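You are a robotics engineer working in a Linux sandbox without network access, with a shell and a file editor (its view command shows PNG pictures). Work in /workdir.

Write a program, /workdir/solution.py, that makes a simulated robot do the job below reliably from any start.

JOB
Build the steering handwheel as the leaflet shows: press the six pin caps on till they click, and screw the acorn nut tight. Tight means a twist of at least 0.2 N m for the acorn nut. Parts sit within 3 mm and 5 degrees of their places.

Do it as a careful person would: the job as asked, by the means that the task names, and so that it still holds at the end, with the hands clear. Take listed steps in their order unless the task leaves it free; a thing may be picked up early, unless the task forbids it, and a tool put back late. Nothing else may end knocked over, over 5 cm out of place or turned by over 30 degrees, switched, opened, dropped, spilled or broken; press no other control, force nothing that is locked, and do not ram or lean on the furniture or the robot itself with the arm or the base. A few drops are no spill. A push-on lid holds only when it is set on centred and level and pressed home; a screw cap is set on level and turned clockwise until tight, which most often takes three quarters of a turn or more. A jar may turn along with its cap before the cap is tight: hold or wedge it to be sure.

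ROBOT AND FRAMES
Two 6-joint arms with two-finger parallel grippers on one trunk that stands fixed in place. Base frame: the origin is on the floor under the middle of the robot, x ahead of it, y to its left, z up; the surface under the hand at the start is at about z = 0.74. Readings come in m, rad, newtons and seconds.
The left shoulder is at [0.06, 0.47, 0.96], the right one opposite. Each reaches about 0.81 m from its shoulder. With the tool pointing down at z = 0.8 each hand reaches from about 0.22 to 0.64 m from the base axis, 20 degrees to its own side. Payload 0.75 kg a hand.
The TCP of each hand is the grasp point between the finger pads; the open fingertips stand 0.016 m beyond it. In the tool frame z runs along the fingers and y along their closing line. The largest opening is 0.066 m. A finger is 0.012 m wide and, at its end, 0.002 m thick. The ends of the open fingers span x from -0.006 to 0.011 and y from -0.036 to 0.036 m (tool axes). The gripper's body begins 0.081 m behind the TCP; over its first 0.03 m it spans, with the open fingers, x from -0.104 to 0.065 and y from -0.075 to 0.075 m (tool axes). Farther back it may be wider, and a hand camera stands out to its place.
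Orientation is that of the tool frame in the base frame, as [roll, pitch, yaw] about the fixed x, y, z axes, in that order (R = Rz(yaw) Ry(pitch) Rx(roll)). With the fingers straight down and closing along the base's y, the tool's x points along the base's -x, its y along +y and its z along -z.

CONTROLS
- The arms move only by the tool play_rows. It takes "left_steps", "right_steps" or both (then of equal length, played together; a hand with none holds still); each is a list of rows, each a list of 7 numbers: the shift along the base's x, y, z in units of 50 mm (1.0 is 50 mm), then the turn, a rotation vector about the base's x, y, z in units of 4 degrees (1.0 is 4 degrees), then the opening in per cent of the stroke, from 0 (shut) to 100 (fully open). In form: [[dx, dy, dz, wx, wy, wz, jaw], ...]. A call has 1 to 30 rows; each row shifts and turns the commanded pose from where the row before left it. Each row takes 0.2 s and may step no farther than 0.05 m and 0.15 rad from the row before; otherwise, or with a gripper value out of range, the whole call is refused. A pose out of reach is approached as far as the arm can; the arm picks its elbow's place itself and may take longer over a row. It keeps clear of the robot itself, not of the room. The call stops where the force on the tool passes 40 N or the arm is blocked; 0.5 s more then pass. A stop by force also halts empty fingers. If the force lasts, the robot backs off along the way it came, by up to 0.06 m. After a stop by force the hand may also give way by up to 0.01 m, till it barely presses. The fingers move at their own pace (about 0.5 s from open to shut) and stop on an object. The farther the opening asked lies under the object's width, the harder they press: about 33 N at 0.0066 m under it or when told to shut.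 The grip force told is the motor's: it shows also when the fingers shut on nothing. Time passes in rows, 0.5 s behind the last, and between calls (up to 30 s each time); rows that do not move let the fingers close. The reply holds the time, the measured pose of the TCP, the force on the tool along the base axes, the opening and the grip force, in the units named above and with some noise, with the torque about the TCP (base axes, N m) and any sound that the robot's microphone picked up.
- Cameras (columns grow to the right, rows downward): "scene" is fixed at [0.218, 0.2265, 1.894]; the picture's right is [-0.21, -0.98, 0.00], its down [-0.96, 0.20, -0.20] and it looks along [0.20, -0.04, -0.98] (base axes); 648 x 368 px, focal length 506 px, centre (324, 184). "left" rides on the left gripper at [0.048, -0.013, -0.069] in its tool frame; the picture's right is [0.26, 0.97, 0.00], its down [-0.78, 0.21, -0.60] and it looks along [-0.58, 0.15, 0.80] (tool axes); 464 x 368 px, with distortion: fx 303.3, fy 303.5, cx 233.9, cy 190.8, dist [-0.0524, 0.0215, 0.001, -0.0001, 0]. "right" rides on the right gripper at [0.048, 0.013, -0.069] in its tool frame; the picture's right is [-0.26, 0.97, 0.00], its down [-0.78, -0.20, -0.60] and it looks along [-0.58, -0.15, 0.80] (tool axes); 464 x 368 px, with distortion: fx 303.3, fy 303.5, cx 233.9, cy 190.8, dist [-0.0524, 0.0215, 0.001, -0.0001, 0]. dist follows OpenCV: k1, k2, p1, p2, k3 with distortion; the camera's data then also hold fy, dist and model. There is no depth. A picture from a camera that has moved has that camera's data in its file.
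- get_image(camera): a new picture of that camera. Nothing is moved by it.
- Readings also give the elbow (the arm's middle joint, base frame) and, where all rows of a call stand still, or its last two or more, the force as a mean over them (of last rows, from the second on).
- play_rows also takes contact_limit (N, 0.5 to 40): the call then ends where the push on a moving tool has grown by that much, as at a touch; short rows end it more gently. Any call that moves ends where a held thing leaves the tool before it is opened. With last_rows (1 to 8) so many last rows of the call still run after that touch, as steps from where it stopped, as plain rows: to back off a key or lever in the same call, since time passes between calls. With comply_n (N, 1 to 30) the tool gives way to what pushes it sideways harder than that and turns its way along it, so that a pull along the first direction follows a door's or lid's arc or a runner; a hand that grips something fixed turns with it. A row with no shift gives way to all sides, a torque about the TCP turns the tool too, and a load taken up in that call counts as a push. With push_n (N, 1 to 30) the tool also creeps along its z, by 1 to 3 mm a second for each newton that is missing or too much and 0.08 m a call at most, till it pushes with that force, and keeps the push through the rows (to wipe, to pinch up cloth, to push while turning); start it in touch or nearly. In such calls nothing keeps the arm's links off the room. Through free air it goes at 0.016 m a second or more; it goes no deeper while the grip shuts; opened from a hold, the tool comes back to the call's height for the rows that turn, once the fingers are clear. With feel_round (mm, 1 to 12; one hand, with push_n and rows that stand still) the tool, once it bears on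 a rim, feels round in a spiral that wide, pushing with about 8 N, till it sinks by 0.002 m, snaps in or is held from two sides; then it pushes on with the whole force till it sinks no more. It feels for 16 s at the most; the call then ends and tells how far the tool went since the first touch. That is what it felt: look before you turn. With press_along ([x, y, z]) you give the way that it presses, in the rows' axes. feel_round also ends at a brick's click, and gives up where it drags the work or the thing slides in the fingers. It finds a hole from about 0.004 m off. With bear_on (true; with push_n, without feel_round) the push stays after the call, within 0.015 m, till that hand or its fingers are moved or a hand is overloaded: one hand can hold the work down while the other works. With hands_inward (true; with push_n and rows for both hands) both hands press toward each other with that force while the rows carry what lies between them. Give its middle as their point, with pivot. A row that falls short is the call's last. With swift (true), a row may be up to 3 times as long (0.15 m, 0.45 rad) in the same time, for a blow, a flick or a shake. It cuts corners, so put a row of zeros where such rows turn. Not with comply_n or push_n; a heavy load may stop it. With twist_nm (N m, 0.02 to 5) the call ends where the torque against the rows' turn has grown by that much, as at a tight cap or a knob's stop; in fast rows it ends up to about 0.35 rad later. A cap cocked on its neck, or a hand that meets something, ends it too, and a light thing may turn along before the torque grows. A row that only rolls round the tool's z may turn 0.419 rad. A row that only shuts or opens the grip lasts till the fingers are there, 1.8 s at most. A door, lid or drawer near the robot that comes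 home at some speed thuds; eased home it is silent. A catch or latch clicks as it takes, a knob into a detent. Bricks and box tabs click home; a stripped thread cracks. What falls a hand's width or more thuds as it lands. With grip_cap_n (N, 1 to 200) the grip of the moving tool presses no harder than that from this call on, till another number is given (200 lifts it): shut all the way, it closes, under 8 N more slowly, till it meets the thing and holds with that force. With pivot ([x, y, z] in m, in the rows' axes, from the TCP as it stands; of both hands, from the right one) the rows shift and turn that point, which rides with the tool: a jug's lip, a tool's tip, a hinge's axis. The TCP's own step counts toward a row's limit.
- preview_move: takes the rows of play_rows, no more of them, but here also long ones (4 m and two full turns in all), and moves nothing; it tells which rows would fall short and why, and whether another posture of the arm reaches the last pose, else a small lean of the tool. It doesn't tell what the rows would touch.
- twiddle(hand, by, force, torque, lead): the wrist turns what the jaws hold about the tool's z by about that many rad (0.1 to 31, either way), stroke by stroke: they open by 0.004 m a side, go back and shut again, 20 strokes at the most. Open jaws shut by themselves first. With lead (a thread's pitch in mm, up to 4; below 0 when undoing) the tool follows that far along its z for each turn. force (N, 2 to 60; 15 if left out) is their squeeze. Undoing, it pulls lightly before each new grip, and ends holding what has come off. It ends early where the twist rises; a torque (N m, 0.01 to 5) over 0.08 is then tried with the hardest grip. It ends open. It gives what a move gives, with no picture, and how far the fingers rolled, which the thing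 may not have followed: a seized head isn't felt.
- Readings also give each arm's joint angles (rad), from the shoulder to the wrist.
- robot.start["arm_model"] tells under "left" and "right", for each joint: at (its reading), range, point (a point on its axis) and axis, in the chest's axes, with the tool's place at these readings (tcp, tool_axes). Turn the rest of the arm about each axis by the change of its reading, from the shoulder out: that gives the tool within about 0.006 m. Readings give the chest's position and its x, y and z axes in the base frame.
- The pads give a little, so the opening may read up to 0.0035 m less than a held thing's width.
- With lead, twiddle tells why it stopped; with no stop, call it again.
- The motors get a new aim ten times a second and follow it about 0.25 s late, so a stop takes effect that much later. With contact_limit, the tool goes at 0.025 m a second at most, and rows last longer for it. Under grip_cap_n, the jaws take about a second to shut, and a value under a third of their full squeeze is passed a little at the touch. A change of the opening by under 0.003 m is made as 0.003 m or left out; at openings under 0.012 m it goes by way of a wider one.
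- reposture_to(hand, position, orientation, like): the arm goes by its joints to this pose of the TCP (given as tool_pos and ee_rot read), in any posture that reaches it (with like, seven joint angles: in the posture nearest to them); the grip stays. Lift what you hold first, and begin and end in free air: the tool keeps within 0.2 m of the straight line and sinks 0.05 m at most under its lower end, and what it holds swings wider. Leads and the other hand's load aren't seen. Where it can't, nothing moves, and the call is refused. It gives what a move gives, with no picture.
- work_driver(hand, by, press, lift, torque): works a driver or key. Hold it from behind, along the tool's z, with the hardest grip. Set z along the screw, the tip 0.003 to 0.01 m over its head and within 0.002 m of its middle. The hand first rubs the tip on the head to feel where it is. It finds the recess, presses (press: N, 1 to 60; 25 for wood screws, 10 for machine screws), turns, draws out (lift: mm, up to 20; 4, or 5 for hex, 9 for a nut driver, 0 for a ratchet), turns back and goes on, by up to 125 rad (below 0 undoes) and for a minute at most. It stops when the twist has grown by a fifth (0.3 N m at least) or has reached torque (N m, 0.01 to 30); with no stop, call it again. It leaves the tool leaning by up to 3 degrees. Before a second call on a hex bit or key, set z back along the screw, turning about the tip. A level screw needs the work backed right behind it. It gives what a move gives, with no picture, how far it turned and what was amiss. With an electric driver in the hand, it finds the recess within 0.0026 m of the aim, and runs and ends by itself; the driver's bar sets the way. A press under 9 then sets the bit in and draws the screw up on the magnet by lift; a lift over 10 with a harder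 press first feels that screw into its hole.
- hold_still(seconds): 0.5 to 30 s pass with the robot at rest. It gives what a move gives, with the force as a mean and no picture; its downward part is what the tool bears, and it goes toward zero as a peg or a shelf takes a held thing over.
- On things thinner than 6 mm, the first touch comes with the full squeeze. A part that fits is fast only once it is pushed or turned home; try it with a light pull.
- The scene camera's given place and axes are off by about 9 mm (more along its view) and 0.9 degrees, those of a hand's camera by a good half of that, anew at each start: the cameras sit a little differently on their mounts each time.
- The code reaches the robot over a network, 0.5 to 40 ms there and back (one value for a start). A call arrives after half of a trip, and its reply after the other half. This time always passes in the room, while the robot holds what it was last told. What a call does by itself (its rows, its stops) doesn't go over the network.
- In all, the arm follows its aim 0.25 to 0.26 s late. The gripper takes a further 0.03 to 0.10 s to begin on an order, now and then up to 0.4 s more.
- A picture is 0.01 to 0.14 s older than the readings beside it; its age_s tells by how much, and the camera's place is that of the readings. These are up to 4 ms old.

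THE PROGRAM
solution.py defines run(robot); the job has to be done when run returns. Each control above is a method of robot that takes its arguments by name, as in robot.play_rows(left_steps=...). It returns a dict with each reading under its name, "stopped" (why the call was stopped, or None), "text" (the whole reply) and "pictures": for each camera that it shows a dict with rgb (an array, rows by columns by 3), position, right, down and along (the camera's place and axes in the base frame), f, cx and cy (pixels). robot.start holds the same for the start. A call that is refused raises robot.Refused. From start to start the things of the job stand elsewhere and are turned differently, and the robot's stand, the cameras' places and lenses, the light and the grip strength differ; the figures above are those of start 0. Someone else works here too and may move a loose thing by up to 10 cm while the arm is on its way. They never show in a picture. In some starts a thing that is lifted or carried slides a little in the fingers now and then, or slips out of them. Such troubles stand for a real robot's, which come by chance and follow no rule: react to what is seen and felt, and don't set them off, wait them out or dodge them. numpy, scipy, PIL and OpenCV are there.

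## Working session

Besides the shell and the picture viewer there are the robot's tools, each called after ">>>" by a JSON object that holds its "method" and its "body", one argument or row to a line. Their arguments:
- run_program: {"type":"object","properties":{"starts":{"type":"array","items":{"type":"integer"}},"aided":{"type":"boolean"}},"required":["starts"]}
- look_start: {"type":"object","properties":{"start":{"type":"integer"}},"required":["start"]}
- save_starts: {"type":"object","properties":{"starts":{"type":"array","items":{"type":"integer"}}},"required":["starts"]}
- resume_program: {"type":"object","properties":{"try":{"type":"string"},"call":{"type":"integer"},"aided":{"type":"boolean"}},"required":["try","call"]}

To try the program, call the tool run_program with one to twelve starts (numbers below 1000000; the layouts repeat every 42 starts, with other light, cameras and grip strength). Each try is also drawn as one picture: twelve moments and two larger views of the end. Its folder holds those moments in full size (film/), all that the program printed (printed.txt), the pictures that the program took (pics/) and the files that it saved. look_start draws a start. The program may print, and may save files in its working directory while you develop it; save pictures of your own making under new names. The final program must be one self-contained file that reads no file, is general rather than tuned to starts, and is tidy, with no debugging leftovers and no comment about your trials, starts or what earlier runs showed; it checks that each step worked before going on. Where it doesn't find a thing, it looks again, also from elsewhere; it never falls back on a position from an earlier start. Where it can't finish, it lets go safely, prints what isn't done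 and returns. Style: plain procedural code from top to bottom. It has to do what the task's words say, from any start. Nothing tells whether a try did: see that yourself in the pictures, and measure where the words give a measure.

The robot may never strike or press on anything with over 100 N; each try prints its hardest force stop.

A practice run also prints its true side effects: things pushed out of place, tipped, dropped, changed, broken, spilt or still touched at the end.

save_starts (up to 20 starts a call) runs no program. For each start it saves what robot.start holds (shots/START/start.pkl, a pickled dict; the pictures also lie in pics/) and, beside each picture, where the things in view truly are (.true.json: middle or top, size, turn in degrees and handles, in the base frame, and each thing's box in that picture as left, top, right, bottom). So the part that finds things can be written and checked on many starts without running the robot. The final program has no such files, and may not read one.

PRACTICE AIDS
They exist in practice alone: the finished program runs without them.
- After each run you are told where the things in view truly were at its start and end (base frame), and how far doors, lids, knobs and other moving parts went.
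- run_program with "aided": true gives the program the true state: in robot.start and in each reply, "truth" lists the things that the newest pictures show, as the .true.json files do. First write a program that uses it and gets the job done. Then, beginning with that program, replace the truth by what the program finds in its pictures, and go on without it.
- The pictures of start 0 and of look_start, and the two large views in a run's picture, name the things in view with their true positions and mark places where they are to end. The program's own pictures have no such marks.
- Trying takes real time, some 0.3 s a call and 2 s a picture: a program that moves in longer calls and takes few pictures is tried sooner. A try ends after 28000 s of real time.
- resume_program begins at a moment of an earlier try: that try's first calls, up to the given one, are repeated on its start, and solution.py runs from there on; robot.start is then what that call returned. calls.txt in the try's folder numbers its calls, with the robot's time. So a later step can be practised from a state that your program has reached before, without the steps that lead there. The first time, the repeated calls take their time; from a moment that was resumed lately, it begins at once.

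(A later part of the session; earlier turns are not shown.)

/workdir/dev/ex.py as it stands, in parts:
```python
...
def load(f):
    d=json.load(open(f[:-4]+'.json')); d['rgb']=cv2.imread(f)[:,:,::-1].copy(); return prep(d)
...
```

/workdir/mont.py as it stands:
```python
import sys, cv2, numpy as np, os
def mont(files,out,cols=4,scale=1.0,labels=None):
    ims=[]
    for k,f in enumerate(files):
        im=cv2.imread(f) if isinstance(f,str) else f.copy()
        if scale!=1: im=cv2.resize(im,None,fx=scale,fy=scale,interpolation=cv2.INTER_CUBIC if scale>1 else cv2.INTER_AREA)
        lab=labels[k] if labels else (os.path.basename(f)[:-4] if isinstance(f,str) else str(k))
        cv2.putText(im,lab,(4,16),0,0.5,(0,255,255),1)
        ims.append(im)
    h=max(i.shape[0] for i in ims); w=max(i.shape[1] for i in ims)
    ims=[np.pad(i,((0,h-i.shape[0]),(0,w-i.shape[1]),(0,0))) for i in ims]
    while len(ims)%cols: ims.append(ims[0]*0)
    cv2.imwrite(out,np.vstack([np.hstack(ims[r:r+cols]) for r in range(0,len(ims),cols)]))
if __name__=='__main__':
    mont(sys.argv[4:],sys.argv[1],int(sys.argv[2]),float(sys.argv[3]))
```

View /workdir/tmp/a.png

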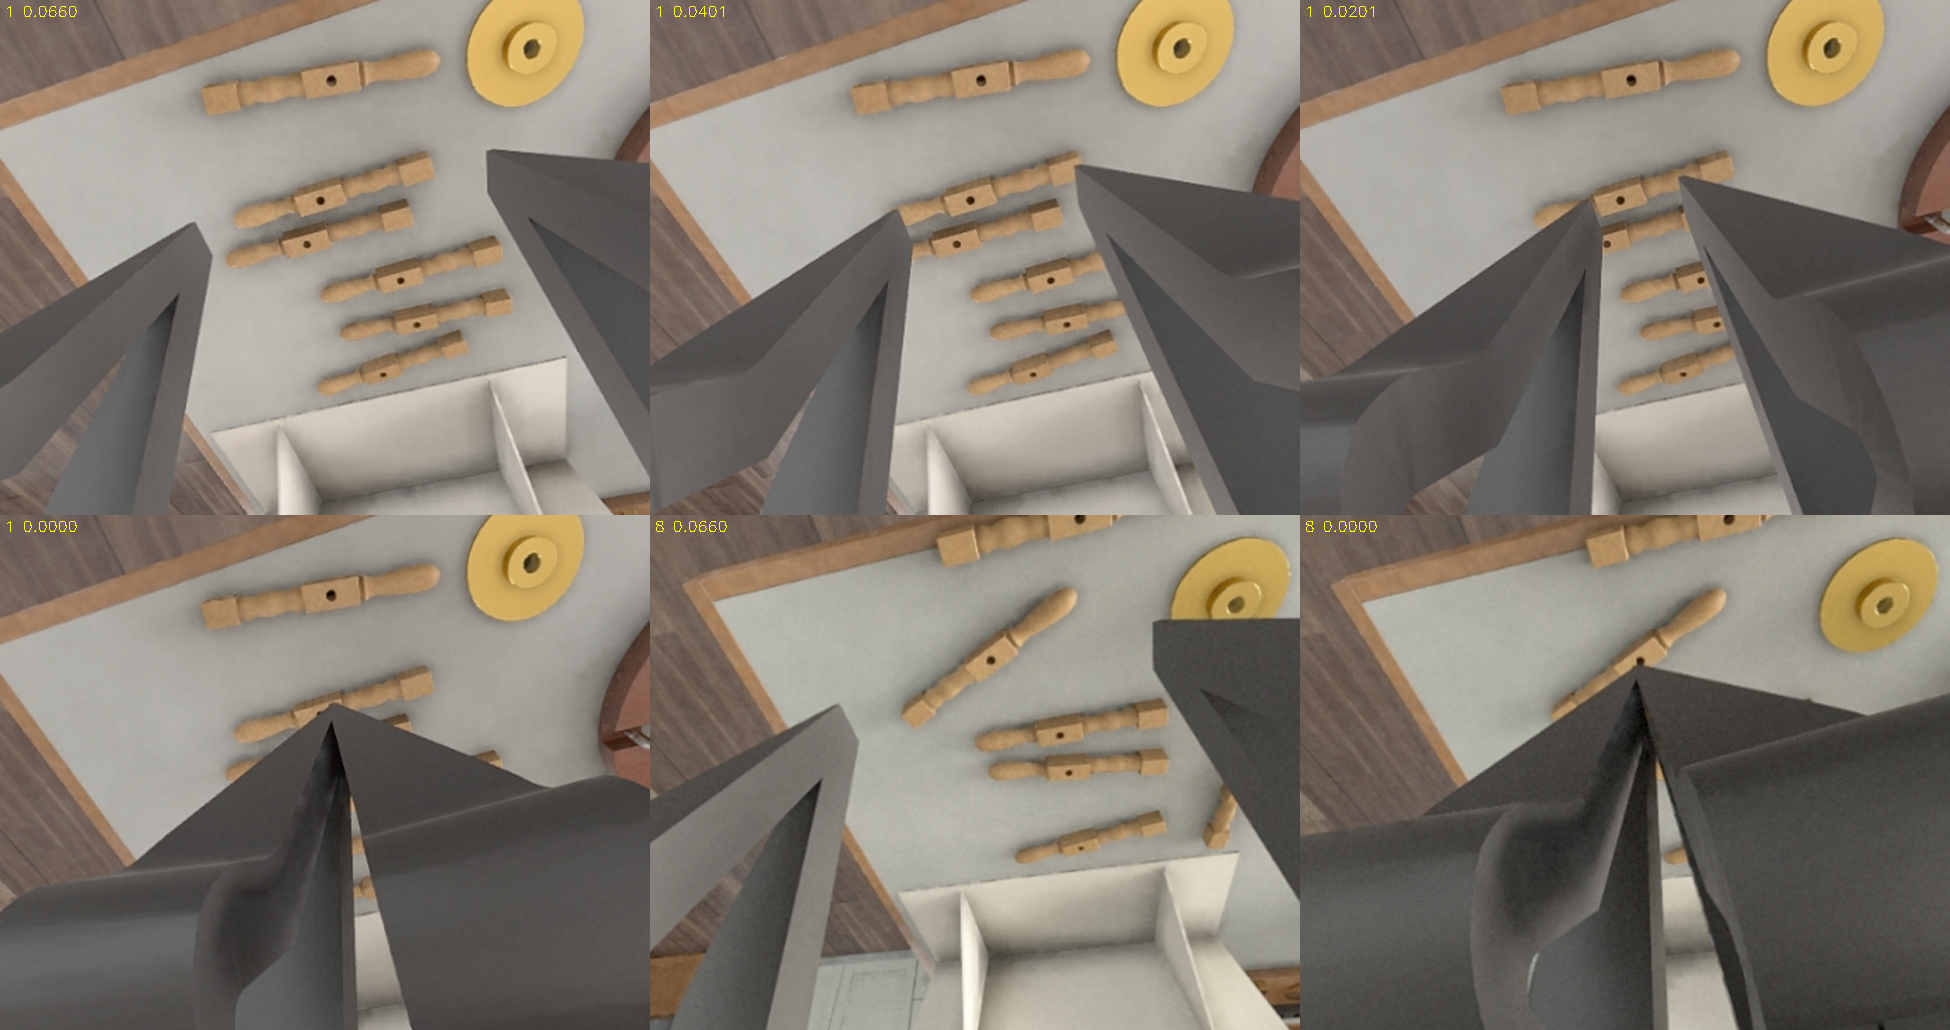

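```bash
cd /workdir; cat dev/t9.py | head -70; python -c "
import pickle
c=pickle.load(open('tmp/cal.pkl','rb')); print(type(c), list(c.keys()) if isinstance(c,dict) else len(c)); k=list(c.keys())[0]; print(type(c[k]), len(c[k]), c[k][0] if isinstance(c[k],list) else c[k])"
```

```text
from ex import *
import sys; sys.path.insert(0,'..')
from mont import mont
ims=[];lab=[]
for i in range(42):
    h='left' if i%2 else 'right'
    ims.append(cv2.imread(f'../shots/{i}/pics/000_{h}.png')); lab.append(str(i))
mont(ims,'../tmp/a.png',7,0.6,lab)
<class 'dict'> [(1, 'left'), (1, 'right'), (8, 'left'), (8, 'right'), (9, 'left'), (9, 'right'), (19, 'left'), (19, 'right')]
<class 'dict'> 3 {'rows': [({'stopped': None, 'time': 17.7, 'left_tool_pos': [0.3885, -0.0075, 0.8613], 'left_ee_rot': [-3.124, -0.054, 2.253], 'left_ft_force': [-0.9, 2.6, 0.2], 'left_torque': [-0.01, 0.0, -0.03], 'left_width': 0.066, 'left_gripper_force': 0.1, 'left_joint angles': [0.96, 1.052, 0.0, 0.506, 0.021, 1.637, 0.072], 'left_elbow': [0.2259, 0.2319, 1.057], 'right_tool_pos': [0.2978, -0.4004, 1.001], 'right_ee_rot': [3.14, -0.009, 3.14], 'right_ft_force': [1.0, 0.2, 0.3], 'right_torque': [-0.04, 0.03, -0.03], 'right_width': 0.066, 'right_gripper_force': 0.1, 'right_joint angles': [0.281, -0.34, 0.0, 2.119, 0.005, 1.372, 0.283], 'right_elbow': [0.0179, -0.4821, 1.263], "left joints allow a turn about the tool's z of": [3.142, -2.967], 'chest position': [0.0, 0.0, 0.9602], 'chest axes': [[1.0, 0.0, 0.0], [0.0, 1.0, 0.0], [0.0, 0.0, 1.0]], 'truth': [{'name': 'wheel frame', 'centre': [0.475, -0.08, 0.767], 'size': [0.25, 0.247, 0.054], 'yaw': -90.0, 'tilt': 0, 'foot_top_z': [0.74, 0.793]}, {'name': 'wheel spoke', 'centre': [0.385, -0.423, 0.749], 'size': [0.167, 0.018, 0.018], 'yaw': -89.0, 'tilt': 0, 'foot_top_z':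 [0.74, 0.758]}, {'name': 'wheel spoke', 'centre': [0.301, -0.405, 0.749], 'size': [0.167, 0.018, 0.018], 'yaw': 82.0, 'tilt': 0, 'foot_top_z': [0.74, 0.758]}, {'name': 'wheel spoke', 'centre': [0.42, -0.446, 0.749], 'size': [0.167, 0.018, 0.018], 'yaw': -90.0, 'tilt': 0, 'foot_top_z': [0.74, 0.758]}, {'name': 'wheel spoke', 'centre': [0.48, -0.377, 0.749], 'size': [0.167, 0.018, 0.018], 'yaw': -88.0, 'tilt': 0, 'foot_top_z': [0.74, 0.758]}, {'name': 'wheel spoke', 'centre': [0.537, -0.372, 0.749], 'size': [0.167, 0.018, 0.018], 'yaw': -92.0, 'tilt': 0, 'foot_top_z': [0.74, 0.758]}, {'name': 'wheel spoke', 'centre': [0.593, -0.418, 0.749], 'size': [0.167, 0.018, 0.018], 'yaw': -81.0, 'tilt': 0, 'foot_top_z': [0.74, 0.758]}, {'name': 'face ring', 'centre': [0.496, 0.237, 0.758], 'size': [0.25, 0.247, 0.008], 'yaw': -89.0, 'tilt': 0, 'foot_top_z': [0.754, 0.762]}, {'name': 'hub plate', 'centre': [0.322, -0.262, 0.748], 'size': [0.08, 0.08, 0.016], 'yaw': -91.0, 'tilt': 0, 'foot_top_z': [0.74, 0.756]}, {'name': 'pin cap', 'centre': [0.464, 0.082, 0.748], 'size': [0.016, 0.016, 0.016], 'yaw': 47.0, 'tilt': 0, 'foot_top_z': [0.74, 0.755]}, {'name': 'pin cap', 'centre': [0.453, 0.439, 0.748], 'size': [0.016, 0.016, 0.016], 'yaw': -80.0, 'tilt': 0, 'foot_top_z': [0.74, 0.755]}, {'name': 'pin cap', 'centre': [0.327, 0.333, 0.748], 'size': [0.016, 0.016, 0.016], 'yaw': -135.0, 'tilt': 0, 'foot_top_z': [0.74, 0.755]}, {'name': 'pin cap', 'centre': [0.322, 0.438, 0.748], 'size': [0.016, 0.016, 0.016], 'yaw': 44.0, 'tilt': 0, 'foot_top_z': [0.74, 0.755]}, {'name': 'pin cap', 'centre': [0.323, 0.214, 0.748], 'size': [0.016, 0.016, 0.016], 'yaw': 68.0, 'tilt': 0, 'foot_top_z': [0.74, 0.755]}, {'name': 'pin cap', 'centre': [0.307, -0.047, 0.748], 'size': [0.016, 0.016, 0.016], 'yaw': -30.0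, 'tilt': 0, 'foot_top_z': [0.74, 0.755]}, {'name': 'acorn nut', 'centre': [0.315, 0.066, 0.753], 'size': [0.026, 0.03, 0.026], 'yaw': -111.0, 'tilt': 0, 'foot_top_z': [0.74, 0.766]}]}, array([[-0.62633751,  0.77900259, -0.02926228,  0.39002752],
       [ 0.77815381,  0.6270207 ,  0.03635508, -0.00780044],
       [ 0.04666876,  0.        , -0.99891042,  0.86051829],
       [ 0.        ,  0.        ,  0.        ,  1.        ]]), array([[ 0.58986617,  0.67407008,  0.44462054,  0.3519    ],
       [ 0.8075004 , -0.49171077, -0.3258276 ,  0.0195    ],
       [-0.00100593,  0.55122594, -0.83435541,  0.9339    ],
       [ 0.        ,  0.        ,  0.        ,  1.        ]]), array([[-0.82971904,  0.55390478,  0.06896229, -0.019728  ],
       [ 0.49232188,  0.66799483,  0.55803411,  0.0196024 ],
       [ 0.26303131,  0.49696317, -0.82694748,  0.24337836],
       [ 0.        ,  0.        ,  0.        ,  1.        ]]), np.float64(0.8402010050251256), 995), ({'stopped': None, 'time': 19.5, 'left_tool_pos': [0.3858, 0.0558, 0.9063], 'left_ee_rot': [-3.058, -0.026, 1.562], 'left_ft_force': [2.7, -4.1, -0.7], 'left_torque': [0.05, 0.05, 0.01], 'left_width': 0.066, 'left_gripper_force': 0.1, 'left_joint angles': [0.887, 0.728, 0.0, 0.972, 0.047, 1.513, -0.698], 'left_elbow': [0.214, 0.2811, 1.1442], 'right_tool_pos': [0.2977, -0.4004, 1.001], 'right_ee_rot': [3.14, -0.009, 3.14], 'right_ft_force': [1.6, 0.1, -0.7], 'right_torque': [-0.01, 0.04, -0.03], 'right_width': 0.066, 'right_gripper_force': 0.0, 'right_joint angles': [0.281, -0.34, 0.0, 2.119, 0.005, 1.372, 0.283], 'right_elbow': [0.0179, -0.4821, 1.263], "left joints allow a turn about the tool's z of": [2.269, -3.665], 'chest position': [0.0, 0.0, 0.9602], 'chest axes': [[1.0, 0.0, 0.0], [0.0, 1.0, 0.0], [0.0, 0.0, 1.0]], 'truth':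 [{'name': 'wheel frame', 'centre': [0.475, -0.08, 0.767], 'size': [0.25, 0.247, 0.054], 'yaw': -90.0, 'tilt': 0, 'foot_top_z': [0.74, 0.793]}, {'name': 'wheel spoke', 'centre': [0.385, -0.423, 0.749], 'size': [0.167, 0.018, 0.018], 'yaw': -89.0, 'tilt': 0, 'foot_top_z': [0.74, 0.758]}, {'name': 'wheel spoke', 'centre': [0.301, -0.405, 0.749], 'size': [0.167, 0.018, 0.018], 'yaw': 82.0, 'tilt': 0, 'foot_top_z': [0.74, 0.758]}, {'name': 'wheel spoke', 'centre': [0.42, -0.446, 0.749], 'size': [0.167, 0.018, 0.018], 'yaw': -90.0, 'tilt': 0, 'foot_top_z': [0.74, 0.758]}, {'name': 'wheel spoke', 'centre': [0.48, -0.377, 0.749], 'size': [0.167, 0.018, 0.018], 'yaw': -88.0, 'tilt': 0, 'foot_top_z': [0.74, 0.758]}, {'name': 'wheel spoke', 'centre': [0.537, -0.372, 0.749], 'size': [0.167, 0.018, 0.018], 'yaw': -92.0, 'tilt': 0, 'foot_top_z': [0.74, 0.758]}, {'name': 'wheel spoke', 'centre': [0.593, -0.418, 0.749], 'size': [0.167, 0.018, 0.018], 'yaw': -81.0, 'tilt': 0, 'foot_top_z': [0.74, 0.758]}, {'name': 'face ring', 'centre': [0.496, 0.237, 0.758], 'size': [0.25, 0.247, 0.008], 'yaw': -89.0, 'tilt': 0, 'foot_top_z': [0.754, 0.762]}, {'name': 'hub plate', 'centre': [0.322, -0.262, 0.748], 'size': [0.08, 0.08, 0.016], 'yaw': -91.0, 'tilt': 0, 'foot_top_z': [0.74, 0.756]}, {'name': 'pin cap', 'centre': [0.464, 0.082, 0.748], 'size': [0.016, 0.016, 0.016], 'yaw': 47.0, 'tilt': 0, 'foot_top_z': [0.74, 0.755]}, {'name': 'pin cap', 'centre': [0.453, 0.439, 0.748], 'size': [0.016, 0.016, 0.016], 'yaw': -80.0, 'tilt': 0, 'foot_top_z': [0.74, 0.755]}, {'name': 'pin cap', 'centre': [0.327, 0.333, 0.748], 'size': [0.016, 0.016, 0.016], 'yaw': -135.0, 'tilt': 0, 'foot_top_z': [0.74, 0.755]}, {'name': 'pin cap', 'centre': [0.322, 0.438, 0.748], 'size': [0.016, 0.016, 0.016], 'yaw': 44.0, 'tilt':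 0, 'foot_top_z': [0.74, 0.755]}, {'name': 'pin cap', 'centre': [0.323, 0.214, 0.748], 'size': [0.016, 0.016, 0.016], 'yaw': 68.0, 'tilt': 0, 'foot_top_z': [0.74, 0.755]}, {'name': 'pin cap', 'centre': [0.307, -0.047, 0.748], 'size': [0.016, 0.016, 0.016], 'yaw': -30.0, 'tilt': 0, 'foot_top_z': [0.74, 0.755]}, {'name': 'acorn nut', 'centre': [0.315, 0.066, 0.753], 'size': [0.026, 0.03, 0.026], 'yaw': -111.0, 'tilt': 0, 'foot_top_z': [0.74, 0.766]}]}, array([[ 1.50711170e-02,  9.99067907e-01, -4.04496959e-02,
         3.87980940e-01],
       [ 9.99886424e-01, -1.50587797e-02,  6.09691346e-04,
         5.36504614e-02],
       [ 0.00000000e+00, -4.04542905e-02, -9.99181390e-01,
         9.18425309e-01],
       [ 0.00000000e+00,  0.00000000e+00,  0.00000000e+00,
         1.00000000e+00]]), array([[ 0.96606957,  0.24522228,  0.08109016,  0.3793    ],
       [ 0.2480768 , -0.79359891, -0.55557059,  0.1016    ],
       [-0.07188523,  0.55683642, -0.82750572,  0.9777    ],
       [ 0.        ,  0.        ,  0.        ,  1.        ]]), array([[-0.28061008,  0.95976619, -0.01033645,  0.04934493],
       [ 0.81467915,  0.24385697,  0.52614794,  0.03974719],
       [ 0.50749962,  0.13922153, -0.85033023,  0.30454031],
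       [ 0.        ,  0.        ,  0.        ,  1.        ]]), np.float64(0.8343373493975904), 996), ({'stopped': None, 'time': 20.5, 'left_tool_pos': [0.3822, 0.0313, 0.8938], 'left_ee_rot': [-3.109, -0.01, 1.677], 'left_ft_force': [-1.7, 2.8, 0.2], 'left_torque': [0.05, 0.06, -0.02], 'left_width': 0.066, 'left_gripper_force': 0.0, 'left_joint angles': [0.929, 0.775, 0.0, 0.929, 0.023, 1.466, -0.539], 'left_elbow': [0.211, 0.2678, 1.1331], 'right_tool_pos': [0.2977, -0.4005, 1.001], 'right_ee_rot': [3.14, -0.009, 3.14], 'right_ft_force': [0.7, 0.4, 0.7], 'right_torque': [-0.03, 0.02, 0.0], 'right_width': 0.066, 'right_gripper_force': 0.0, 'right_joint angles': [0.281, -0.34, 0.0, 2.119, 0.005, 1.372, 0.283], 'right_elbow': [0.0179, -0.4821, 1.263], "left joints allow a turn about the tool's z of": [2.443, -3.491], 'chest position': [0.0, 0.0, 0.9602], 'chest axes': [[1.0, 0.0, 0.0], [0.0, 1.0, 0.0], [0.0, 0.0, 1.0]], 'truth': [{'name': 'wheel frame', 'centre': [0.475, -0.08, 0.767], 'size': [0.25, 0.247, 0.054], 'yaw': -90.0, 'tilt': 0, 'foot_top_z': [0.74, 0.793]}, {'name': 'wheel spoke', 'centre': [0.385, -0.423, 0.749], 'size': [0.167, 0.018, 0.018], 'yaw': -89.0, 'tilt': 0, 'foot_top_z': [0.74, 0.758]}, {'name': 'wheel spoke', 'centre': [0.301, -0.405, 0.749], 'size': [0.167, 0.018, 0.018], 'yaw': 82.0, 'tilt': 0, 'foot_top_z': [0.74, 0.758]}, {'name': 'wheel spoke', 'centre': [0.42, -0.446, 0.749], 'size': [0.167, 0.018, 0.018], 'yaw': -90.0, 'tilt': 0, 'foot_top_z': [0.74, 0.758]}, {'name': 'wheel spoke', 'centre': [0.48, -0.377, 0.749], 'size': [0.167, 0.018, 0.018], 'yaw': -88.0, 'tilt': 0, 'foot_top_z': [0.74, 0.758]}, {'name': 'wheel spoke', 'centre': [0.537, -0.372, 0.749], 'size': [0.167, 0.018, 0.018], 'yaw': -92.0, 'tilt': 0, 'foot_top_z': [0.74, 0.758]},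 {'name': 'wheel spoke', 'centre': [0.593, -0.418, 0.749], 'size': [0.167, 0.018, 0.018], 'yaw': -81.0, 'tilt': 0, 'foot_top_z': [0.74, 0.758]}, {'name': 'face ring', 'centre': [0.496, 0.237, 0.758], 'size': [0.25, 0.247, 0.008], 'yaw': -89.0, 'tilt': 0, 'foot_top_z': [0.754, 0.762]}, {'name': 'hub plate', 'centre': [0.322, -0.262, 0.748], 'size': [0.08, 0.08, 0.016], 'yaw': -91.0, 'tilt': 0, 'foot_top_z': [0.74, 0.756]}, {'name': 'pin cap', 'centre': [0.464, 0.082, 0.748], 'size': [0.016, 0.016, 0.016], 'yaw': 47.0, 'tilt': 0, 'foot_top_z': [0.74, 0.755]}, {'name': 'pin cap', 'centre': [0.453, 0.439, 0.748], 'size': [0.016, 0.016, 0.016], 'yaw': -80.0, 'tilt': 0, 'foot_top_z': [0.74, 0.755]}, {'name': 'pin cap', 'centre': [0.327, 0.333, 0.748], 'size': [0.016, 0.016, 0.016], 'yaw': -135.0, 'tilt': 0, 'foot_top_z': [0.74, 0.755]}, {'name': 'pin cap', 'centre': [0.322, 0.438, 0.748], 'size': [0.016, 0.016, 0.016], 'yaw': 44.0, 'tilt': 0, 'foot_top_z': [0.74, 0.755]}, {'name': 'pin cap', 'centre': [0.323, 0.214, 0.748], 'size': [0.016, 0.016, 0.016], 'yaw': 68.0, 'tilt': 0, 'foot_top_z': [0.74, 0.755]}, {'name': 'pin cap', 'centre': [0.307, -0.047, 0.748], 'size': [0.016, 0.016, 0.016], 'yaw': -30.0, 'tilt': 0, 'foot_top_z': [0.74, 0.755]}, {'name': 'acorn nut', 'centre': [0.315, 0.066, 0.753], 'size': [0.026, 0.03, 0.026], 'yaw': -111.0, 'tilt': 0, 'foot_top_z': [0.74, 0.766]}]}, array([[-0.1119665 ,  0.99371198,  0.        ,  0.38607669],
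       [ 0.99371198,  0.1119665 ,  0.        ,  0.0268975 ],
       [ 0.        ,  0.        , -1.        ,  0.89317832],
       [ 0.        ,  0.        ,  0.        ,  1.        ]]), array([[ 0.9337276 ,  0.30598648,  0.18580919,  0.3672    ],
       [ 0.35683857, -0.75405369, -0.55142476,  0.0768    ],
       [-0.02861842,  0.5811844 , -0.81326852,  0.964     ],
       [ 0.        ,  0.        ,  0.        ,  1.        ]]), array([[-0.3851892 ,  0.92217962,  0.03484292,  0.03724673],
       [ 0.77342311,  0.3019968 ,  0.55732812,  0.02279292],
       [ 0.50343418,  0.24162509, -0.82956093,  0.28895268],
       [ 0.        ,  0.        ,  0.        ,  1.        ]]), np.float64(0.8283220174587779), 1031), ({'stopped': None, 'time': 22.5, 'left_tool_pos': [0.3541, 0.007, 0.9555], 'left_ee_rot': [-3.135, -0.016, 2.6], 'left_ft_force': [-1.9, 0.8, -0.6], 'left_torque': [-0.08, 0.0, 0.02], 'left_width': 0.066, 'left_gripper_force': 0.1, 'left_joint angles': [1.0, 0.77, 0.0, 0.731, 0.012, 1.653, 0.459], 'left_elbow': [0.1961, 0.2581, 1.1337], 'right_tool_pos': [0.2977, -0.4005, 1.001], 'right_ee_rot': [3.14, -0.009, 3.14], 'right_ft_force': [0.8, -0.5, 0.0], 'right_torque': [0.0, 0.03, -0.04], 'right_width': 0.066, 'right_gripper_force': 0.0, 'right_joint angles': [0.281, -0.34, 0.0, 2.121, 0.005, 1.372, 0.283], 'right_elbow': [0.0179, -0.4821, 1.263], "left joints allow a turn about the tool's z of": [3.491, -2.443], 'chest position': [0.0, 0.0, 0.9602], 'chest axes': [[1.0, 0.0, 0.0], [0.0, 1.0, 0.0], [0.0, 0.0, 1.0]], 'truth': [{'name': 'wheel frame', 'centre': [0.475, -0.08, 0.767], 'size': [0.25, 0.247, 0.054], 'yaw': -90.0, 'tilt': 0, 'foot_top_z': [0.74, 0.793]}, {'name': 'wheel spoke', 'centre': [0.385, -0.423, 0.749], 'size': [0.167, 0.018, 0.018], 'yaw': -89.0, 'tilt':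 0, 'foot_top_z': [0.74, 0.758]}, {'name': 'wheel spoke', 'centre': [0.301, -0.405, 0.749], 'size': [0.167, 0.018, 0.018], 'yaw': 82.0, 'tilt': 0, 'foot_top_z': [0.74, 0.758]}, {'name': 'wheel spoke', 'centre': [0.42, -0.446, 0.749], 'size': [0.167, 0.018, 0.018], 'yaw': -90.0, 'tilt': 0, 'foot_top_z': [0.74, 0.758]}, {'name': 'wheel spoke', 'centre': [0.48, -0.377, 0.749], 'size': [0.167, 0.018, 0.018], 'yaw': -88.0, 'tilt': 0, 'foot_top_z': [0.74, 0.758]}, {'name': 'wheel spoke', 'centre': [0.537, -0.372, 0.749], 'size': [0.167, 0.018, 0.018], 'yaw': -92.0, 'tilt': 0, 'foot_top_z': [0.74, 0.758]}, {'name': 'wheel spoke', 'centre': [0.593, -0.418, 0.749], 'size': [0.167, 0.018, 0.018], 'yaw': -81.0, 'tilt': 0, 'foot_top_z': [0.74, 0.758]}, {'name': 'face ring', 'centre': [0.496, 0.237, 0.758], 'size': [0.25, 0.247, 0.008], 'yaw': -89.0, 'tilt': 0, 'foot_top_z': [0.754, 0.762]}, {'name': 'hub plate', 'centre': [0.322, -0.262, 0.748], 'size': [0.08, 0.08, 0.016], 'yaw': -91.0, 'tilt': 0, 'foot_top_z': [0.74, 0.756]}, {'name': 'pin cap', 'centre': [0.464, 0.082, 0.748], 'size': [0.016, 0.016, 0.016], 'yaw': 47.0, 'tilt': 0, 'foot_top_z': [0.74, 0.755]}, {'name': 'pin cap', 'centre': [0.453, 0.439, 0.748], 'size': [0.016, 0.016, 0.016], 'yaw': -80.0, 'tilt': 0, 'foot_top_z': [0.74, 0.755]}, {'name': 'pin cap', 'centre': [0.327, 0.333, 0.748], 'size': [0.016, 0.016, 0.016], 'yaw': -135.0, 'tilt': 0, 'foot_top_z': [0.74, 0.755]}, {'name': 'pin cap', 'centre': [0.322, 0.438, 0.748], 'size': [0.016, 0.016, 0.016], 'yaw': 44.0, 'tilt': 0, 'foot_top_z': [0.74, 0.755]}, {'name': 'pin cap', 'centre': [0.323, 0.214, 0.748], 'size': [0.016, 0.016, 0.016], 'yaw': 68.0, 'tilt': 0, 'foot_top_z': [0.74, 0.755]}, {'name': 'pin cap', 'centre': [0.307, -0.047, 0.748], 'size': [0.016, 0.016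, 0.016], 'yaw': -30.0, 'tilt': 0, 'foot_top_z': [0.74, 0.755]}, {'name': 'acorn nut', 'centre': [0.315, 0.066, 0.753], 'size': [0.026, 0.03, 0.026], 'yaw': -111.0, 'tilt': 0, 'foot_top_z': [0.74, 0.766]}]}, array([[-0.85636002,  0.51637924,  0.        ,  0.35491588],
< truncated lines 42-68 >
...pin cap', 'centre': [0.327, 0.333, 0.748], 'size': [0.016, 0.016, 0.016], 'yaw': -135.0, 'tilt': 0, 'foot_top_z': [0.74, 0.755]}, {'name': 'pin cap', 'centre': [0.322, 0.438, 0.748], 'size': [0.016, 0.016, 0.016], 'yaw': 44.0, 'tilt': 0, 'foot_top_z': [0.74, 0.755]}, {'name': 'pin cap', 'centre': [0.323, 0.214, 0.748], 'size': [0.016, 0.016, 0.016], 'yaw': 68.0, 'tilt': 0, 'foot_top_z': [0.74, 0.755]}, {'name': 'pin cap', 'centre': [0.307, -0.047, 0.748], 'size': [0.016, 0.016, 0.016], 'yaw': -30.0, 'tilt': 0, 'foot_top_z': [0.74, 0.755]}, {'name': 'acorn nut', 'centre': [0.315, 0.066, 0.753], 'size': [0.026, 0.03, 0.026], 'yaw': -111.0, 'tilt': 0, 'foot_top_z': [0.74, 0.766]}]}, array([[ 3.27055081e-01,  9.44290536e-01, -3.67472036e-02,
         4.55576074e-01],
       [ 9.38385888e-01, -3.29113025e-01, -1.05435015e-01,
         6.11295049e-02],
       [-1.11655270e-01,  6.93889390e-18, -9.93747000e-01,
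         8.70078738e-01],
       [ 0.00000000e+00,  0.00000000e+00,  0.00000000e+00,
         1.00000000e+00]]), array([[ 0.99524436, -0.0165065 , -0.09600107,  0.4603    ],
       [-0.0765848 , -0.7416128 , -0.66644221,  0.1182    ],
       [-0.06019499,  0.67062507, -0.7393501 ,  0.9369    ],
       [ 0.        ,  0.        ,  0.        ,  1.        ]]), array([[ 0.04130013,  0.99884049, -0.0247381 ,  0.03483765],
       [ 0.77827196, -0.01663374,  0.627707  ,  0.02359952],
       [ 0.62656768, -0.04517735, -0.77805652,  0.2745414 ],
       [ 0.        ,  0.        ,  0.        ,  1.        ]]), np.float64(0.8234672304439746), 946), ({'stopped': None, 'time': 38.0, 'left_tool_pos': [0.4226, 0.0054, 0.8846], 'left_ee_rot': [-3.11, 0.075, 1.255], 'left_ft_force': [-3.4, 3.4, -0.9], 'left_torque': [-0.01, -0.07, 0.03], 'left_width': 0.066, 'left_gripper_force': 0.0, 'left_joint angles': [0.881, 1.023, 0.0, 0.489, 0.079, 1.616, -1.002], 'left_elbow': [0.2432, 0.248, 1.066], 'right_tool_pos': [0.2975, -0.4006, 1.0012], 'right_ee_rot': [3.138, -0.007, 3.138], 'right_ft_force': [0.4, 0.2, 0.1], 'right_torque': [-0.05, 0.02, -0.01], 'right_width': 0.066, 'right_gripper_force': 0.1, 'right_joint angles': [0.281, -0.342, 0.0, 2.121, 0.005, 1.37, 0.281], 'right_elbow': [0.0169, -0.4821, 1.263], "left joints allow a turn about the tool's z of": [1.92, -4.014], 'chest position': [0.0, 0.0, 0.9602], 'chest axes': [[1.0, 0.0, 0.0], [0.0, 1.0, 0.0], [0.0, 0.0, 1.0]], 'truth': [{'name': 'wheel frame', 'centre': [0.475, -0.08, 0.767], 'size': [0.25, 0.247, 0.054], 'yaw': -90.0, 'tilt': 0, 'foot_top_z': [0.74, 0.793]}, {'name': 'wheel spoke', 'centre': [0.385, -0.423, 0.749], 'size': [0.167, 0.018, 0.018], 'yaw': -89.0, 'tilt': 0, 'foot_top_z': [0.74, 0.758]}, {'name': 'wheel spoke', 'centre':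 [0.301, -0.405, 0.749], 'size': [0.167, 0.018, 0.018], 'yaw': 82.0, 'tilt': 0, 'foot_top_z': [0.74, 0.758]}, {'name': 'wheel spoke', 'centre': [0.42, -0.446, 0.749], 'size': [0.167, 0.018, 0.018], 'yaw': -90.0, 'tilt': 0, 'foot_top_z': [0.74, 0.758]}, {'name': 'wheel spoke', 'centre': [0.48, -0.377, 0.749], 'size': [0.167, 0.018, 0.018], 'yaw': -88.0, 'tilt': 0, 'foot_top_z': [0.74, 0.758]}, {'name': 'wheel spoke', 'centre': [0.537, -0.372, 0.749], 'size': [0.167, 0.018, 0.018], 'yaw': -92.0, 'tilt': 0, 'foot_top_z': [0.74, 0.758]}, {'name': 'wheel spoke', 'centre': [0.593, -0.418, 0.749], 'size': [0.167, 0.018, 0.018], 'yaw': -81.0, 'tilt': 0, 'foot_top_z': [0.74, 0.758]}, {'name': 'face ring', 'centre': [0.496, 0.237, 0.758], 'size': [0.25, 0.247, 0.008], 'yaw': -89.0, 'tilt': 0, 'foot_top_z': [0.754, 0.762]}, {'name': 'hub plate', 'centre': [0.322, -0.262, 0.748], 'size': [0.08, 0.08, 0.016], 'yaw': -91.0, 'tilt': 0, 'foot_top_z': [0.74, 0.756]}, {'name': 'pin cap', 'centre': [0.464, 0.082, 0.748], 'size': [0.016, 0.016, 0.016], 'yaw': 47.0, 'tilt': 0, 'foot_top_z': [0.74, 0.755]}, {'name': 'pin cap', 'centre': [0.453, 0.439, 0.748], 'size': [0.016, 0.016, 0.016], 'yaw': -80.0, 'tilt': 0, 'foot_top_z': [0.74, 0.755]}, {'name': 'pin cap', 'centre': [0.327, 0.333, 0.748], 'size': [0.016, 0.016, 0.016], 'yaw': -135.0, 'tilt': 0, 'foot_top_z': [0.74, 0.755]}, {'name': 'pin cap', 'centre': [0.322, 0.438, 0.748], 'size': [0.016, 0.016, 0.016], 'yaw': 44.0, 'tilt': 0, 'foot_top_z': [0.74, 0.755]}, {'name': 'pin cap', 'centre': [0.323, 0.214, 0.748], 'size': [0.016, 0.016, 0.016], 'yaw': 68.0, 'tilt': 0, 'foot_top_z': [0.74, 0.755]}, {'name': 'pin cap', 'centre': [0.307, -0.047, 0.748], 'size': [0.016, 0.016, 0.016], 'yaw': -30.0, 'tilt': 0, 'foot_top_z': [0.74, 0.755]}, {'name':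 'acorn nut', 'centre': [0.315, 0.066, 0.753], 'size': [0.026, 0.03, 0.026], 'yaw': -111.0, 'tilt': 0, 'foot_top_z': [0.74, 0.766]}]}, array([[ 3.10746077e-01,  9.50196614e-01, -2.37333269e-02,
         4.25998197e-01],
       [ 9.47437342e-01, -3.11651079e-01, -7.23608176e-02,
         3.31179417e-03],
       [-7.61535209e-02,  6.93889390e-18, -9.97096104e-01,
         8.83858974e-01],
       [ 0.00000000e+00,  0.00000000e+00,  0.00000000e+00,
         1.00000000e+00]]), array([[ 0.9970537 , -0.01531249, -0.07516278,  0.4289    ],
       [-0.06020555, -0.76339498, -0.64312005,  0.0587    ],
       [-0.04753112,  0.64575044, -0.76206768,  0.9505    ],
       [ 0.        ,  0.        ,  0.        ,  1.        ]]), array([[ 0.01401902,  0.99989535, -0.00357285,  0.05496401],
       [ 0.79385841, -0.00895763,  0.60803666, -0.02490901],
       [ 0.60794102, -0.01136042, -0.79390091,  0.24780955],
       [ 0.        ,  0.        ,  0.        ,  1.        ]]), np.float64(0.8461538461538461), 845), ({'stopped': None, 'time': 39.0, 'left_tool_pos': [0.4304, 0.0315, 0.8926], 'left_ee_rot': [-3.086, -0.005, 1.215], 'left_ft_force': [3.8, -5.8, 0.7], 'left_torque': [0.07, 0.1, 0.01], 'left_width': 0.066, 'left_gripper_force': 0.0, 'left_joint angles': [0.862, 1.005, 0.0, 0.494, 0.023, 1.695, -1.065], 'left_elbow': [0.2461, 0.2541, 1.0712], 'right_tool_pos': [0.2975, -0.4006, 1.0012], 'right_ee_rot': [3.138, -0.007, 3.138], 'right_ft_force': [0.8, -0.4, -0.1], 'right_torque': [0.0, 0.03, 0.01], 'right_width': 0.066, 'right_gripper_force': 0.1, 'right_joint angles': [0.281, -0.342, 0.0, 2.121, 0.005, 1.37, 0.281], 'right_elbow': [0.0169, -0.4821, 1.263], "left joints allow a turn about the tool's z of": [1.92, -4.014], 'chest position': [0.0, 0.0, 0.9602], 'chest axes': [[1.0, 0.0, 0.0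], [0.0, 1.0, 0.0], [0.0, 0.0, 1.0]], 'truth': [{'name': 'wheel frame', 'centre': [0.475, -0.08, 0.767], 'size': [0.25, 0.247, 0.054], 'yaw': -90.0, 'tilt': 0, 'foot_top_z': [0.74, 0.793]}, {'name': 'wheel spoke', 'centre': [0.385, -0.423, 0.749], 'size': [0.167, 0.018, 0.018], 'yaw': -89.0, 'tilt': 0, 'foot_top_z': [0.74, 0.758]}, {'name': 'wheel spoke', 'centre': [0.301, -0.405, 0.749], 'size': [0.167, 0.018, 0.018], 'yaw': 82.0, 'tilt': 0, 'foot_top_z': [0.74, 0.758]}, {'name': 'wheel spoke', 'centre': [0.42, -0.446, 0.749], 'size': [0.167, 0.018, 0.018], 'yaw': -90.0, 'tilt': 0, 'foot_top_z': [0.74, 0.758]}, {'name': 'wheel spoke', 'centre': [0.48, -0.377, 0.749], 'size': [0.167, 0.018, 0.018], 'yaw': -88.0, 'tilt': 0, 'foot_top_z': [0.74, 0.758]}, {'name': 'wheel spoke', 'centre': [0.537, -0.372, 0.749], 'size': [0.167, 0.018, 0.018], 'yaw': -92.0, 'tilt': 0, 'foot_top_z': [0.74, 0.758]}, {'name': 'wheel spoke', 'centre': [0.593, -0.418, 0.749], 'size': [0.167, 0.018, 0.018], 'yaw': -81.0, 'tilt': 0, 'foot_top_z': [0.74, 0.758]}, {'name': 'face ring', 'centre': [0.496, 0.237, 0.758], 'size': [0.25, 0.247, 0.008], 'yaw': -89.0, 'tilt': 0, 'foot_top_z': [0.754, 0.762]}, {'name': 'hub plate', 'centre': [0.322, -0.262, 0.748], 'size': [0.08, 0.08, 0.016], 'yaw': -91.0, 'tilt': 0, 'foot_top_z': [0.74, 0.756]}, {'name': 'pin cap', 'centre': [0.464, 0.082, 0.748], 'size': [0.016, 0.016, 0.016], 'yaw': 47.0, 'tilt': 0, 'foot_top_z': [0.74, 0.755]}, {'name': 'pin cap', 'centre': [0.453, 0.439, 0.748], 'size': [0.016, 0.016, 0.016], 'yaw': -80.0, 'tilt': 0, 'foot_top_z': [0.74, 0.755]}, {'name': 'pin cap', 'centre': [0.327, 0.333, 0.748], 'size': [0.016, 0.016, 0.016], 'yaw': -135.0, 'tilt': 0, 'foot_top_z': [0.74, 0.755]}, {'name': 'pin cap', 'centre': [0.322, 0.438, 0.748],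 'size': [0.016, 0.016, 0.016], 'yaw': 44.0, 'tilt': 0, 'foot_top_z': [0.74, 0.755]}, {'name': 'pin cap', 'centre': [0.323, 0.214, 0.748], 'size': [0.016, 0.016, 0.016], 'yaw': 68.0, 'tilt': 0, 'foot_top_z': [0.74, 0.755]}, {'name': 'pin cap', 'centre': [0.307, -0.047, 0.748], 'size': [0.016, 0.016, 0.016], 'yaw': -30.0, 'tilt': 0, 'foot_top_z': [0.74, 0.755]}, {'name': 'acorn nut', 'centre': [0.315, 0.066, 0.753], 'size': [0.026, 0.03, 0.026], 'yaw': -111.0, 'tilt': 0, 'foot_top_z': [0.74, 0.766]}]}, array([[ 0.35259265,  0.93577691,  0.        ,  0.43427959],
       [ 0.93577691, -0.35259265,  0.        ,  0.02823594],
       [ 0.        ,  0.        , -1.        ,  0.90767125],
       [ 0.        ,  0.        ,  0.        ,  1.        ]]), array([[ 0.99391235, -0.04918468, -0.09858555,  0.4387    ],
       [-0.09712882, -0.81353127, -0.5733523 ,  0.0788    ],
       [-0.05200228,  0.57943743, -0.81335603,  0.9629    ],
       [ 0.        ,  0.        ,  0.        ,  1.        ]]), array([[ 0.05464539,  0.99847427, -0.007938  ,  0.0529574 ],
       [ 0.84301041, -0.04187365,  0.5362649 ,  0.00605402],
       [ 0.53511431, -0.03599622, -0.84401241,  0.26758094],
       [ 0.        ,  0.        ,  0.        ,  1.        ]]), np.float64(0.8345705196182397), 943), ({'stopped': None, 'time': 45.0, 'left_tool_pos': [0.3862, 0.0889, 0.9187], 'left_ee_rot': [-3.106, -0.028, 1.866], 'left_ft_force': [0.0, -0.7, -2.1], 'left_torque': [-0.09, -0.04, -0.02], 'left_width': 0.066, 'left_gripper_force': 0.0, 'left_joint angles': [0.855, 0.585, 0.0, 1.183, 0.019, 1.414, -0.424], 'left_elbow': [0.2012, 0.307, 1.177], 'right_tool_pos': [0.2975, -0.4006, 1.0014], 'right_ee_rot': [3.138, -0.007, 3.138], 'right_ft_force': [0.6, 0.3, -0.1], 'right_torque': [0.01, -0.02, -0.01], 'right_width':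 0.066, 'right_gripper_force': 0.1, 'right_joint angles': [0.281, -0.344, 0.0, 2.121, 0.005, 1.37, 0.281], 'right_elbow': [0.0169, -0.4821, 1.263], "left joints allow a turn about the tool's z of": [2.618, -3.491], 'chest position': [0.0, 0.0, 0.9602], 'chest axes': [[1.0, 0.0, 0.0], [0.0, 1.0, 0.0], [0.0, 0.0, 1.0]], 'truth': [{'name': 'wheel frame', 'centre': [0.475, -0.08, 0.767], 'size': [0.25, 0.247, 0.054], 'yaw': -90.0, 'tilt': 0, 'foot_top_z': [0.74, 0.793]}, {'name': 'wheel spoke', 'centre': [0.385, -0.423, 0.749], 'size': [0.167, 0.018, 0.018], 'yaw': -89.0, 'tilt': 0, 'foot_top_z': [0.74, 0.758]}, {'name': 'wheel spoke', 'centre': [0.301, -0.405, 0.749], 'size': [0.167, 0.018, 0.018], 'yaw': 82.0, 'tilt': 0, 'foot_top_z': [0.74, 0.758]}, {'name': 'wheel spoke', 'centre': [0.42, -0.446, 0.749], 'size': [0.167, 0.018, 0.018], 'yaw': -90.0, 'tilt': 0, 'foot_top_z': [0.74, 0.758]}, {'name': 'wheel spoke', 'centre': [0.48, -0.377, 0.749], 'size': [0.167, 0.018, 0.018], 'yaw': -88.0, 'tilt': 0, 'foot_top_z': [0.74, 0.758]}, {'name': 'wheel spoke', 'centre': [0.537, -0.372, 0.749], 'size': [0.167, 0.018, 0.018], 'yaw': -92.0, 'tilt': 0, 'foot_top_z': [0.74, 0.758]}, {'name': 'wheel spoke', 'centre': [0.593, -0.418, 0.749], 'size': [0.167, 0.018, 0.018], 'yaw': -81.0, 'tilt': 0, 'foot_top_z': [0.74, 0.758]}, {'name': 'face ring', 'centre': [0.496, 0.237, 0.758], 'size': [0.25, 0.247, 0.008], 'yaw': -89.0, 'tilt': 0, 'foot_top_z': [0.754, 0.762]}, {'name': 'hub plate', 'centre': [0.322, -0.262, 0.748], 'size': [0.08, 0.08, 0.016], 'yaw': -91.0, 'tilt': 0, 'foot_top_z': [0.74, 0.756]}, {'name': 'pin cap', 'centre': [0.464, 0.082, 0.748], 'size': [0.016, 0.016, 0.016], 'yaw': 47.0, 'tilt': 0, 'foot_top_z': [0.74, 0.755]}, {'name': 'pin cap', 'centre': [0.453, 0.439, 0.748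], 'size': [0.016, 0.016, 0.016], 'yaw': -80.0, 'tilt': 0, 'foot_top_z': [0.74, 0.755]}, {'name': 'pin cap', 'centre': [0.327, 0.333, 0.748], 'size': [0.016, 0.016, 0.016], 'yaw': -135.0, 'tilt': 0, 'foot_top_z': [0.74, 0.755]}, {'name': 'pin cap', 'centre': [0.322, 0.438, 0.748], 'size': [0.016, 0.016, 0.016], 'yaw': 44.0, 'tilt': 0, 'foot_top_z': [0.74, 0.755]}, {'name': 'pin cap', 'centre': [0.323, 0.214, 0.748], 'size': [0.016, 0.016, 0.016], 'yaw': 68.0, 'tilt': 0, 'foot_top_z': [0.74, 0.755]}, {'name': 'pin cap', 'centre': [0.307, -0.047, 0.748], 'size': [0.016, 0.016, 0.016], 'yaw': -30.0, 'tilt': 0, 'foot_top_z': [0.74, 0.755]}, {'name': 'acorn nut', 'centre': [0.315, 0.066, 0.753], 'size': [0.026, 0.03, 0.026], 'yaw': -111.0, 'tilt': 0, 'foot_top_z': [0.74, 0.766]}]}, array([[-0.28503553,  0.95851695,  0.        ,  0.38824322],
       [ 0.95851695,  0.28503553,  0.        ,  0.08640734],
       [ 0.        ,  0.        , -1.        ,  0.9331785 ],
       [ 0.        ,  0.        ,  0.        ,  1.        ]]), array([[ 0.85065851,  0.4443459 ,  0.28095697,  0.3629    ],
       [ 0.52514466, -0.69323888, -0.493602  ,  0.1298    ],
       [-0.02455973,  0.5674298 , -0.82305543,  0.99      ],
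       [ 0.        ,  0.        ,  0.        ,  1.        ]]), array([[-0.54915725,  0.83472324,  0.04078509, -0.02539514],
       [ 0.70917683,  0.43963063,  0.55117433,  0.0549907 ],
       [ 0.44214765,  0.33160522, -0.83339273,  0.33415654],
       [ 0.        ,  0.        ,  0.        ,  1.        ]]), np.float64(0.8450465707027942), 1181)], 'W': array([[ 2.22044605e-16,  1.00000000e+00,  0.00000000e+00,
         4.75000000e-01],
       [-1.00000000e+00,  2.22044605e-16, -0.00000000e+00,
        -8.00000000e-02],
       [-0.00000000e+00,  0.00000000e+00,  1.00000000e+00,
         7.40000000e-01],
       [ 0.00000000e+00,  0.00000000e+00,  0.00000000e+00,
         1.00000000e+00]]), 'a': {'q0': array([1.07530e+00, 4.17830e-01, 9.86110e-01, 1.75000e-03, 1.75371e+00,
       1.07181e+00]), 'ax': array([[ 0.        ,  0.        , -1.        ],
       [ 0.87971217,  0.47550658,  0.        ],
       [ 0.87971217,  0.47550658,  0.        ],
       [-0.4689126 ,  0.86752331, -0.16590446],
       [ 0.87981715,  0.47530926, -0.00170003],
       [ 0.00919969, -0.01349955,  0.99986656]]), 'pt': array([[0.06  , 0.47  , 0.9121],
       [0.06  , 0.47  , 0.9602],
       [0.1438, 0.315 , 1.2102],
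       [0.2376, 0.1415, 1.2434],
       [0.2845, 0.0548, 1.26  ],
       [0.2835, 0.0562, 1.1553]]), 'lim': array([[-3.05433,  3.05433],
       [-1.81514,  1.22173],
       [ 0.03491,  3.10669],
       [-3.05433,  3.05433],
       [-1.8326 ,  2.19911],
       [-3.05433,  3.05433]]), 'T0': array([[-0.99996066,  0.00290647, -0.00838057,  0.2827    ],
       [ 0.00279349,  0.99990548,  0.01346178,  0.0575    ],
       [ 0.0084189 ,  0.01343784, -0.99987427,  1.0603    ],
       [ 0.        ,  0.        ,  0.        ,  1.        ]])}}
```

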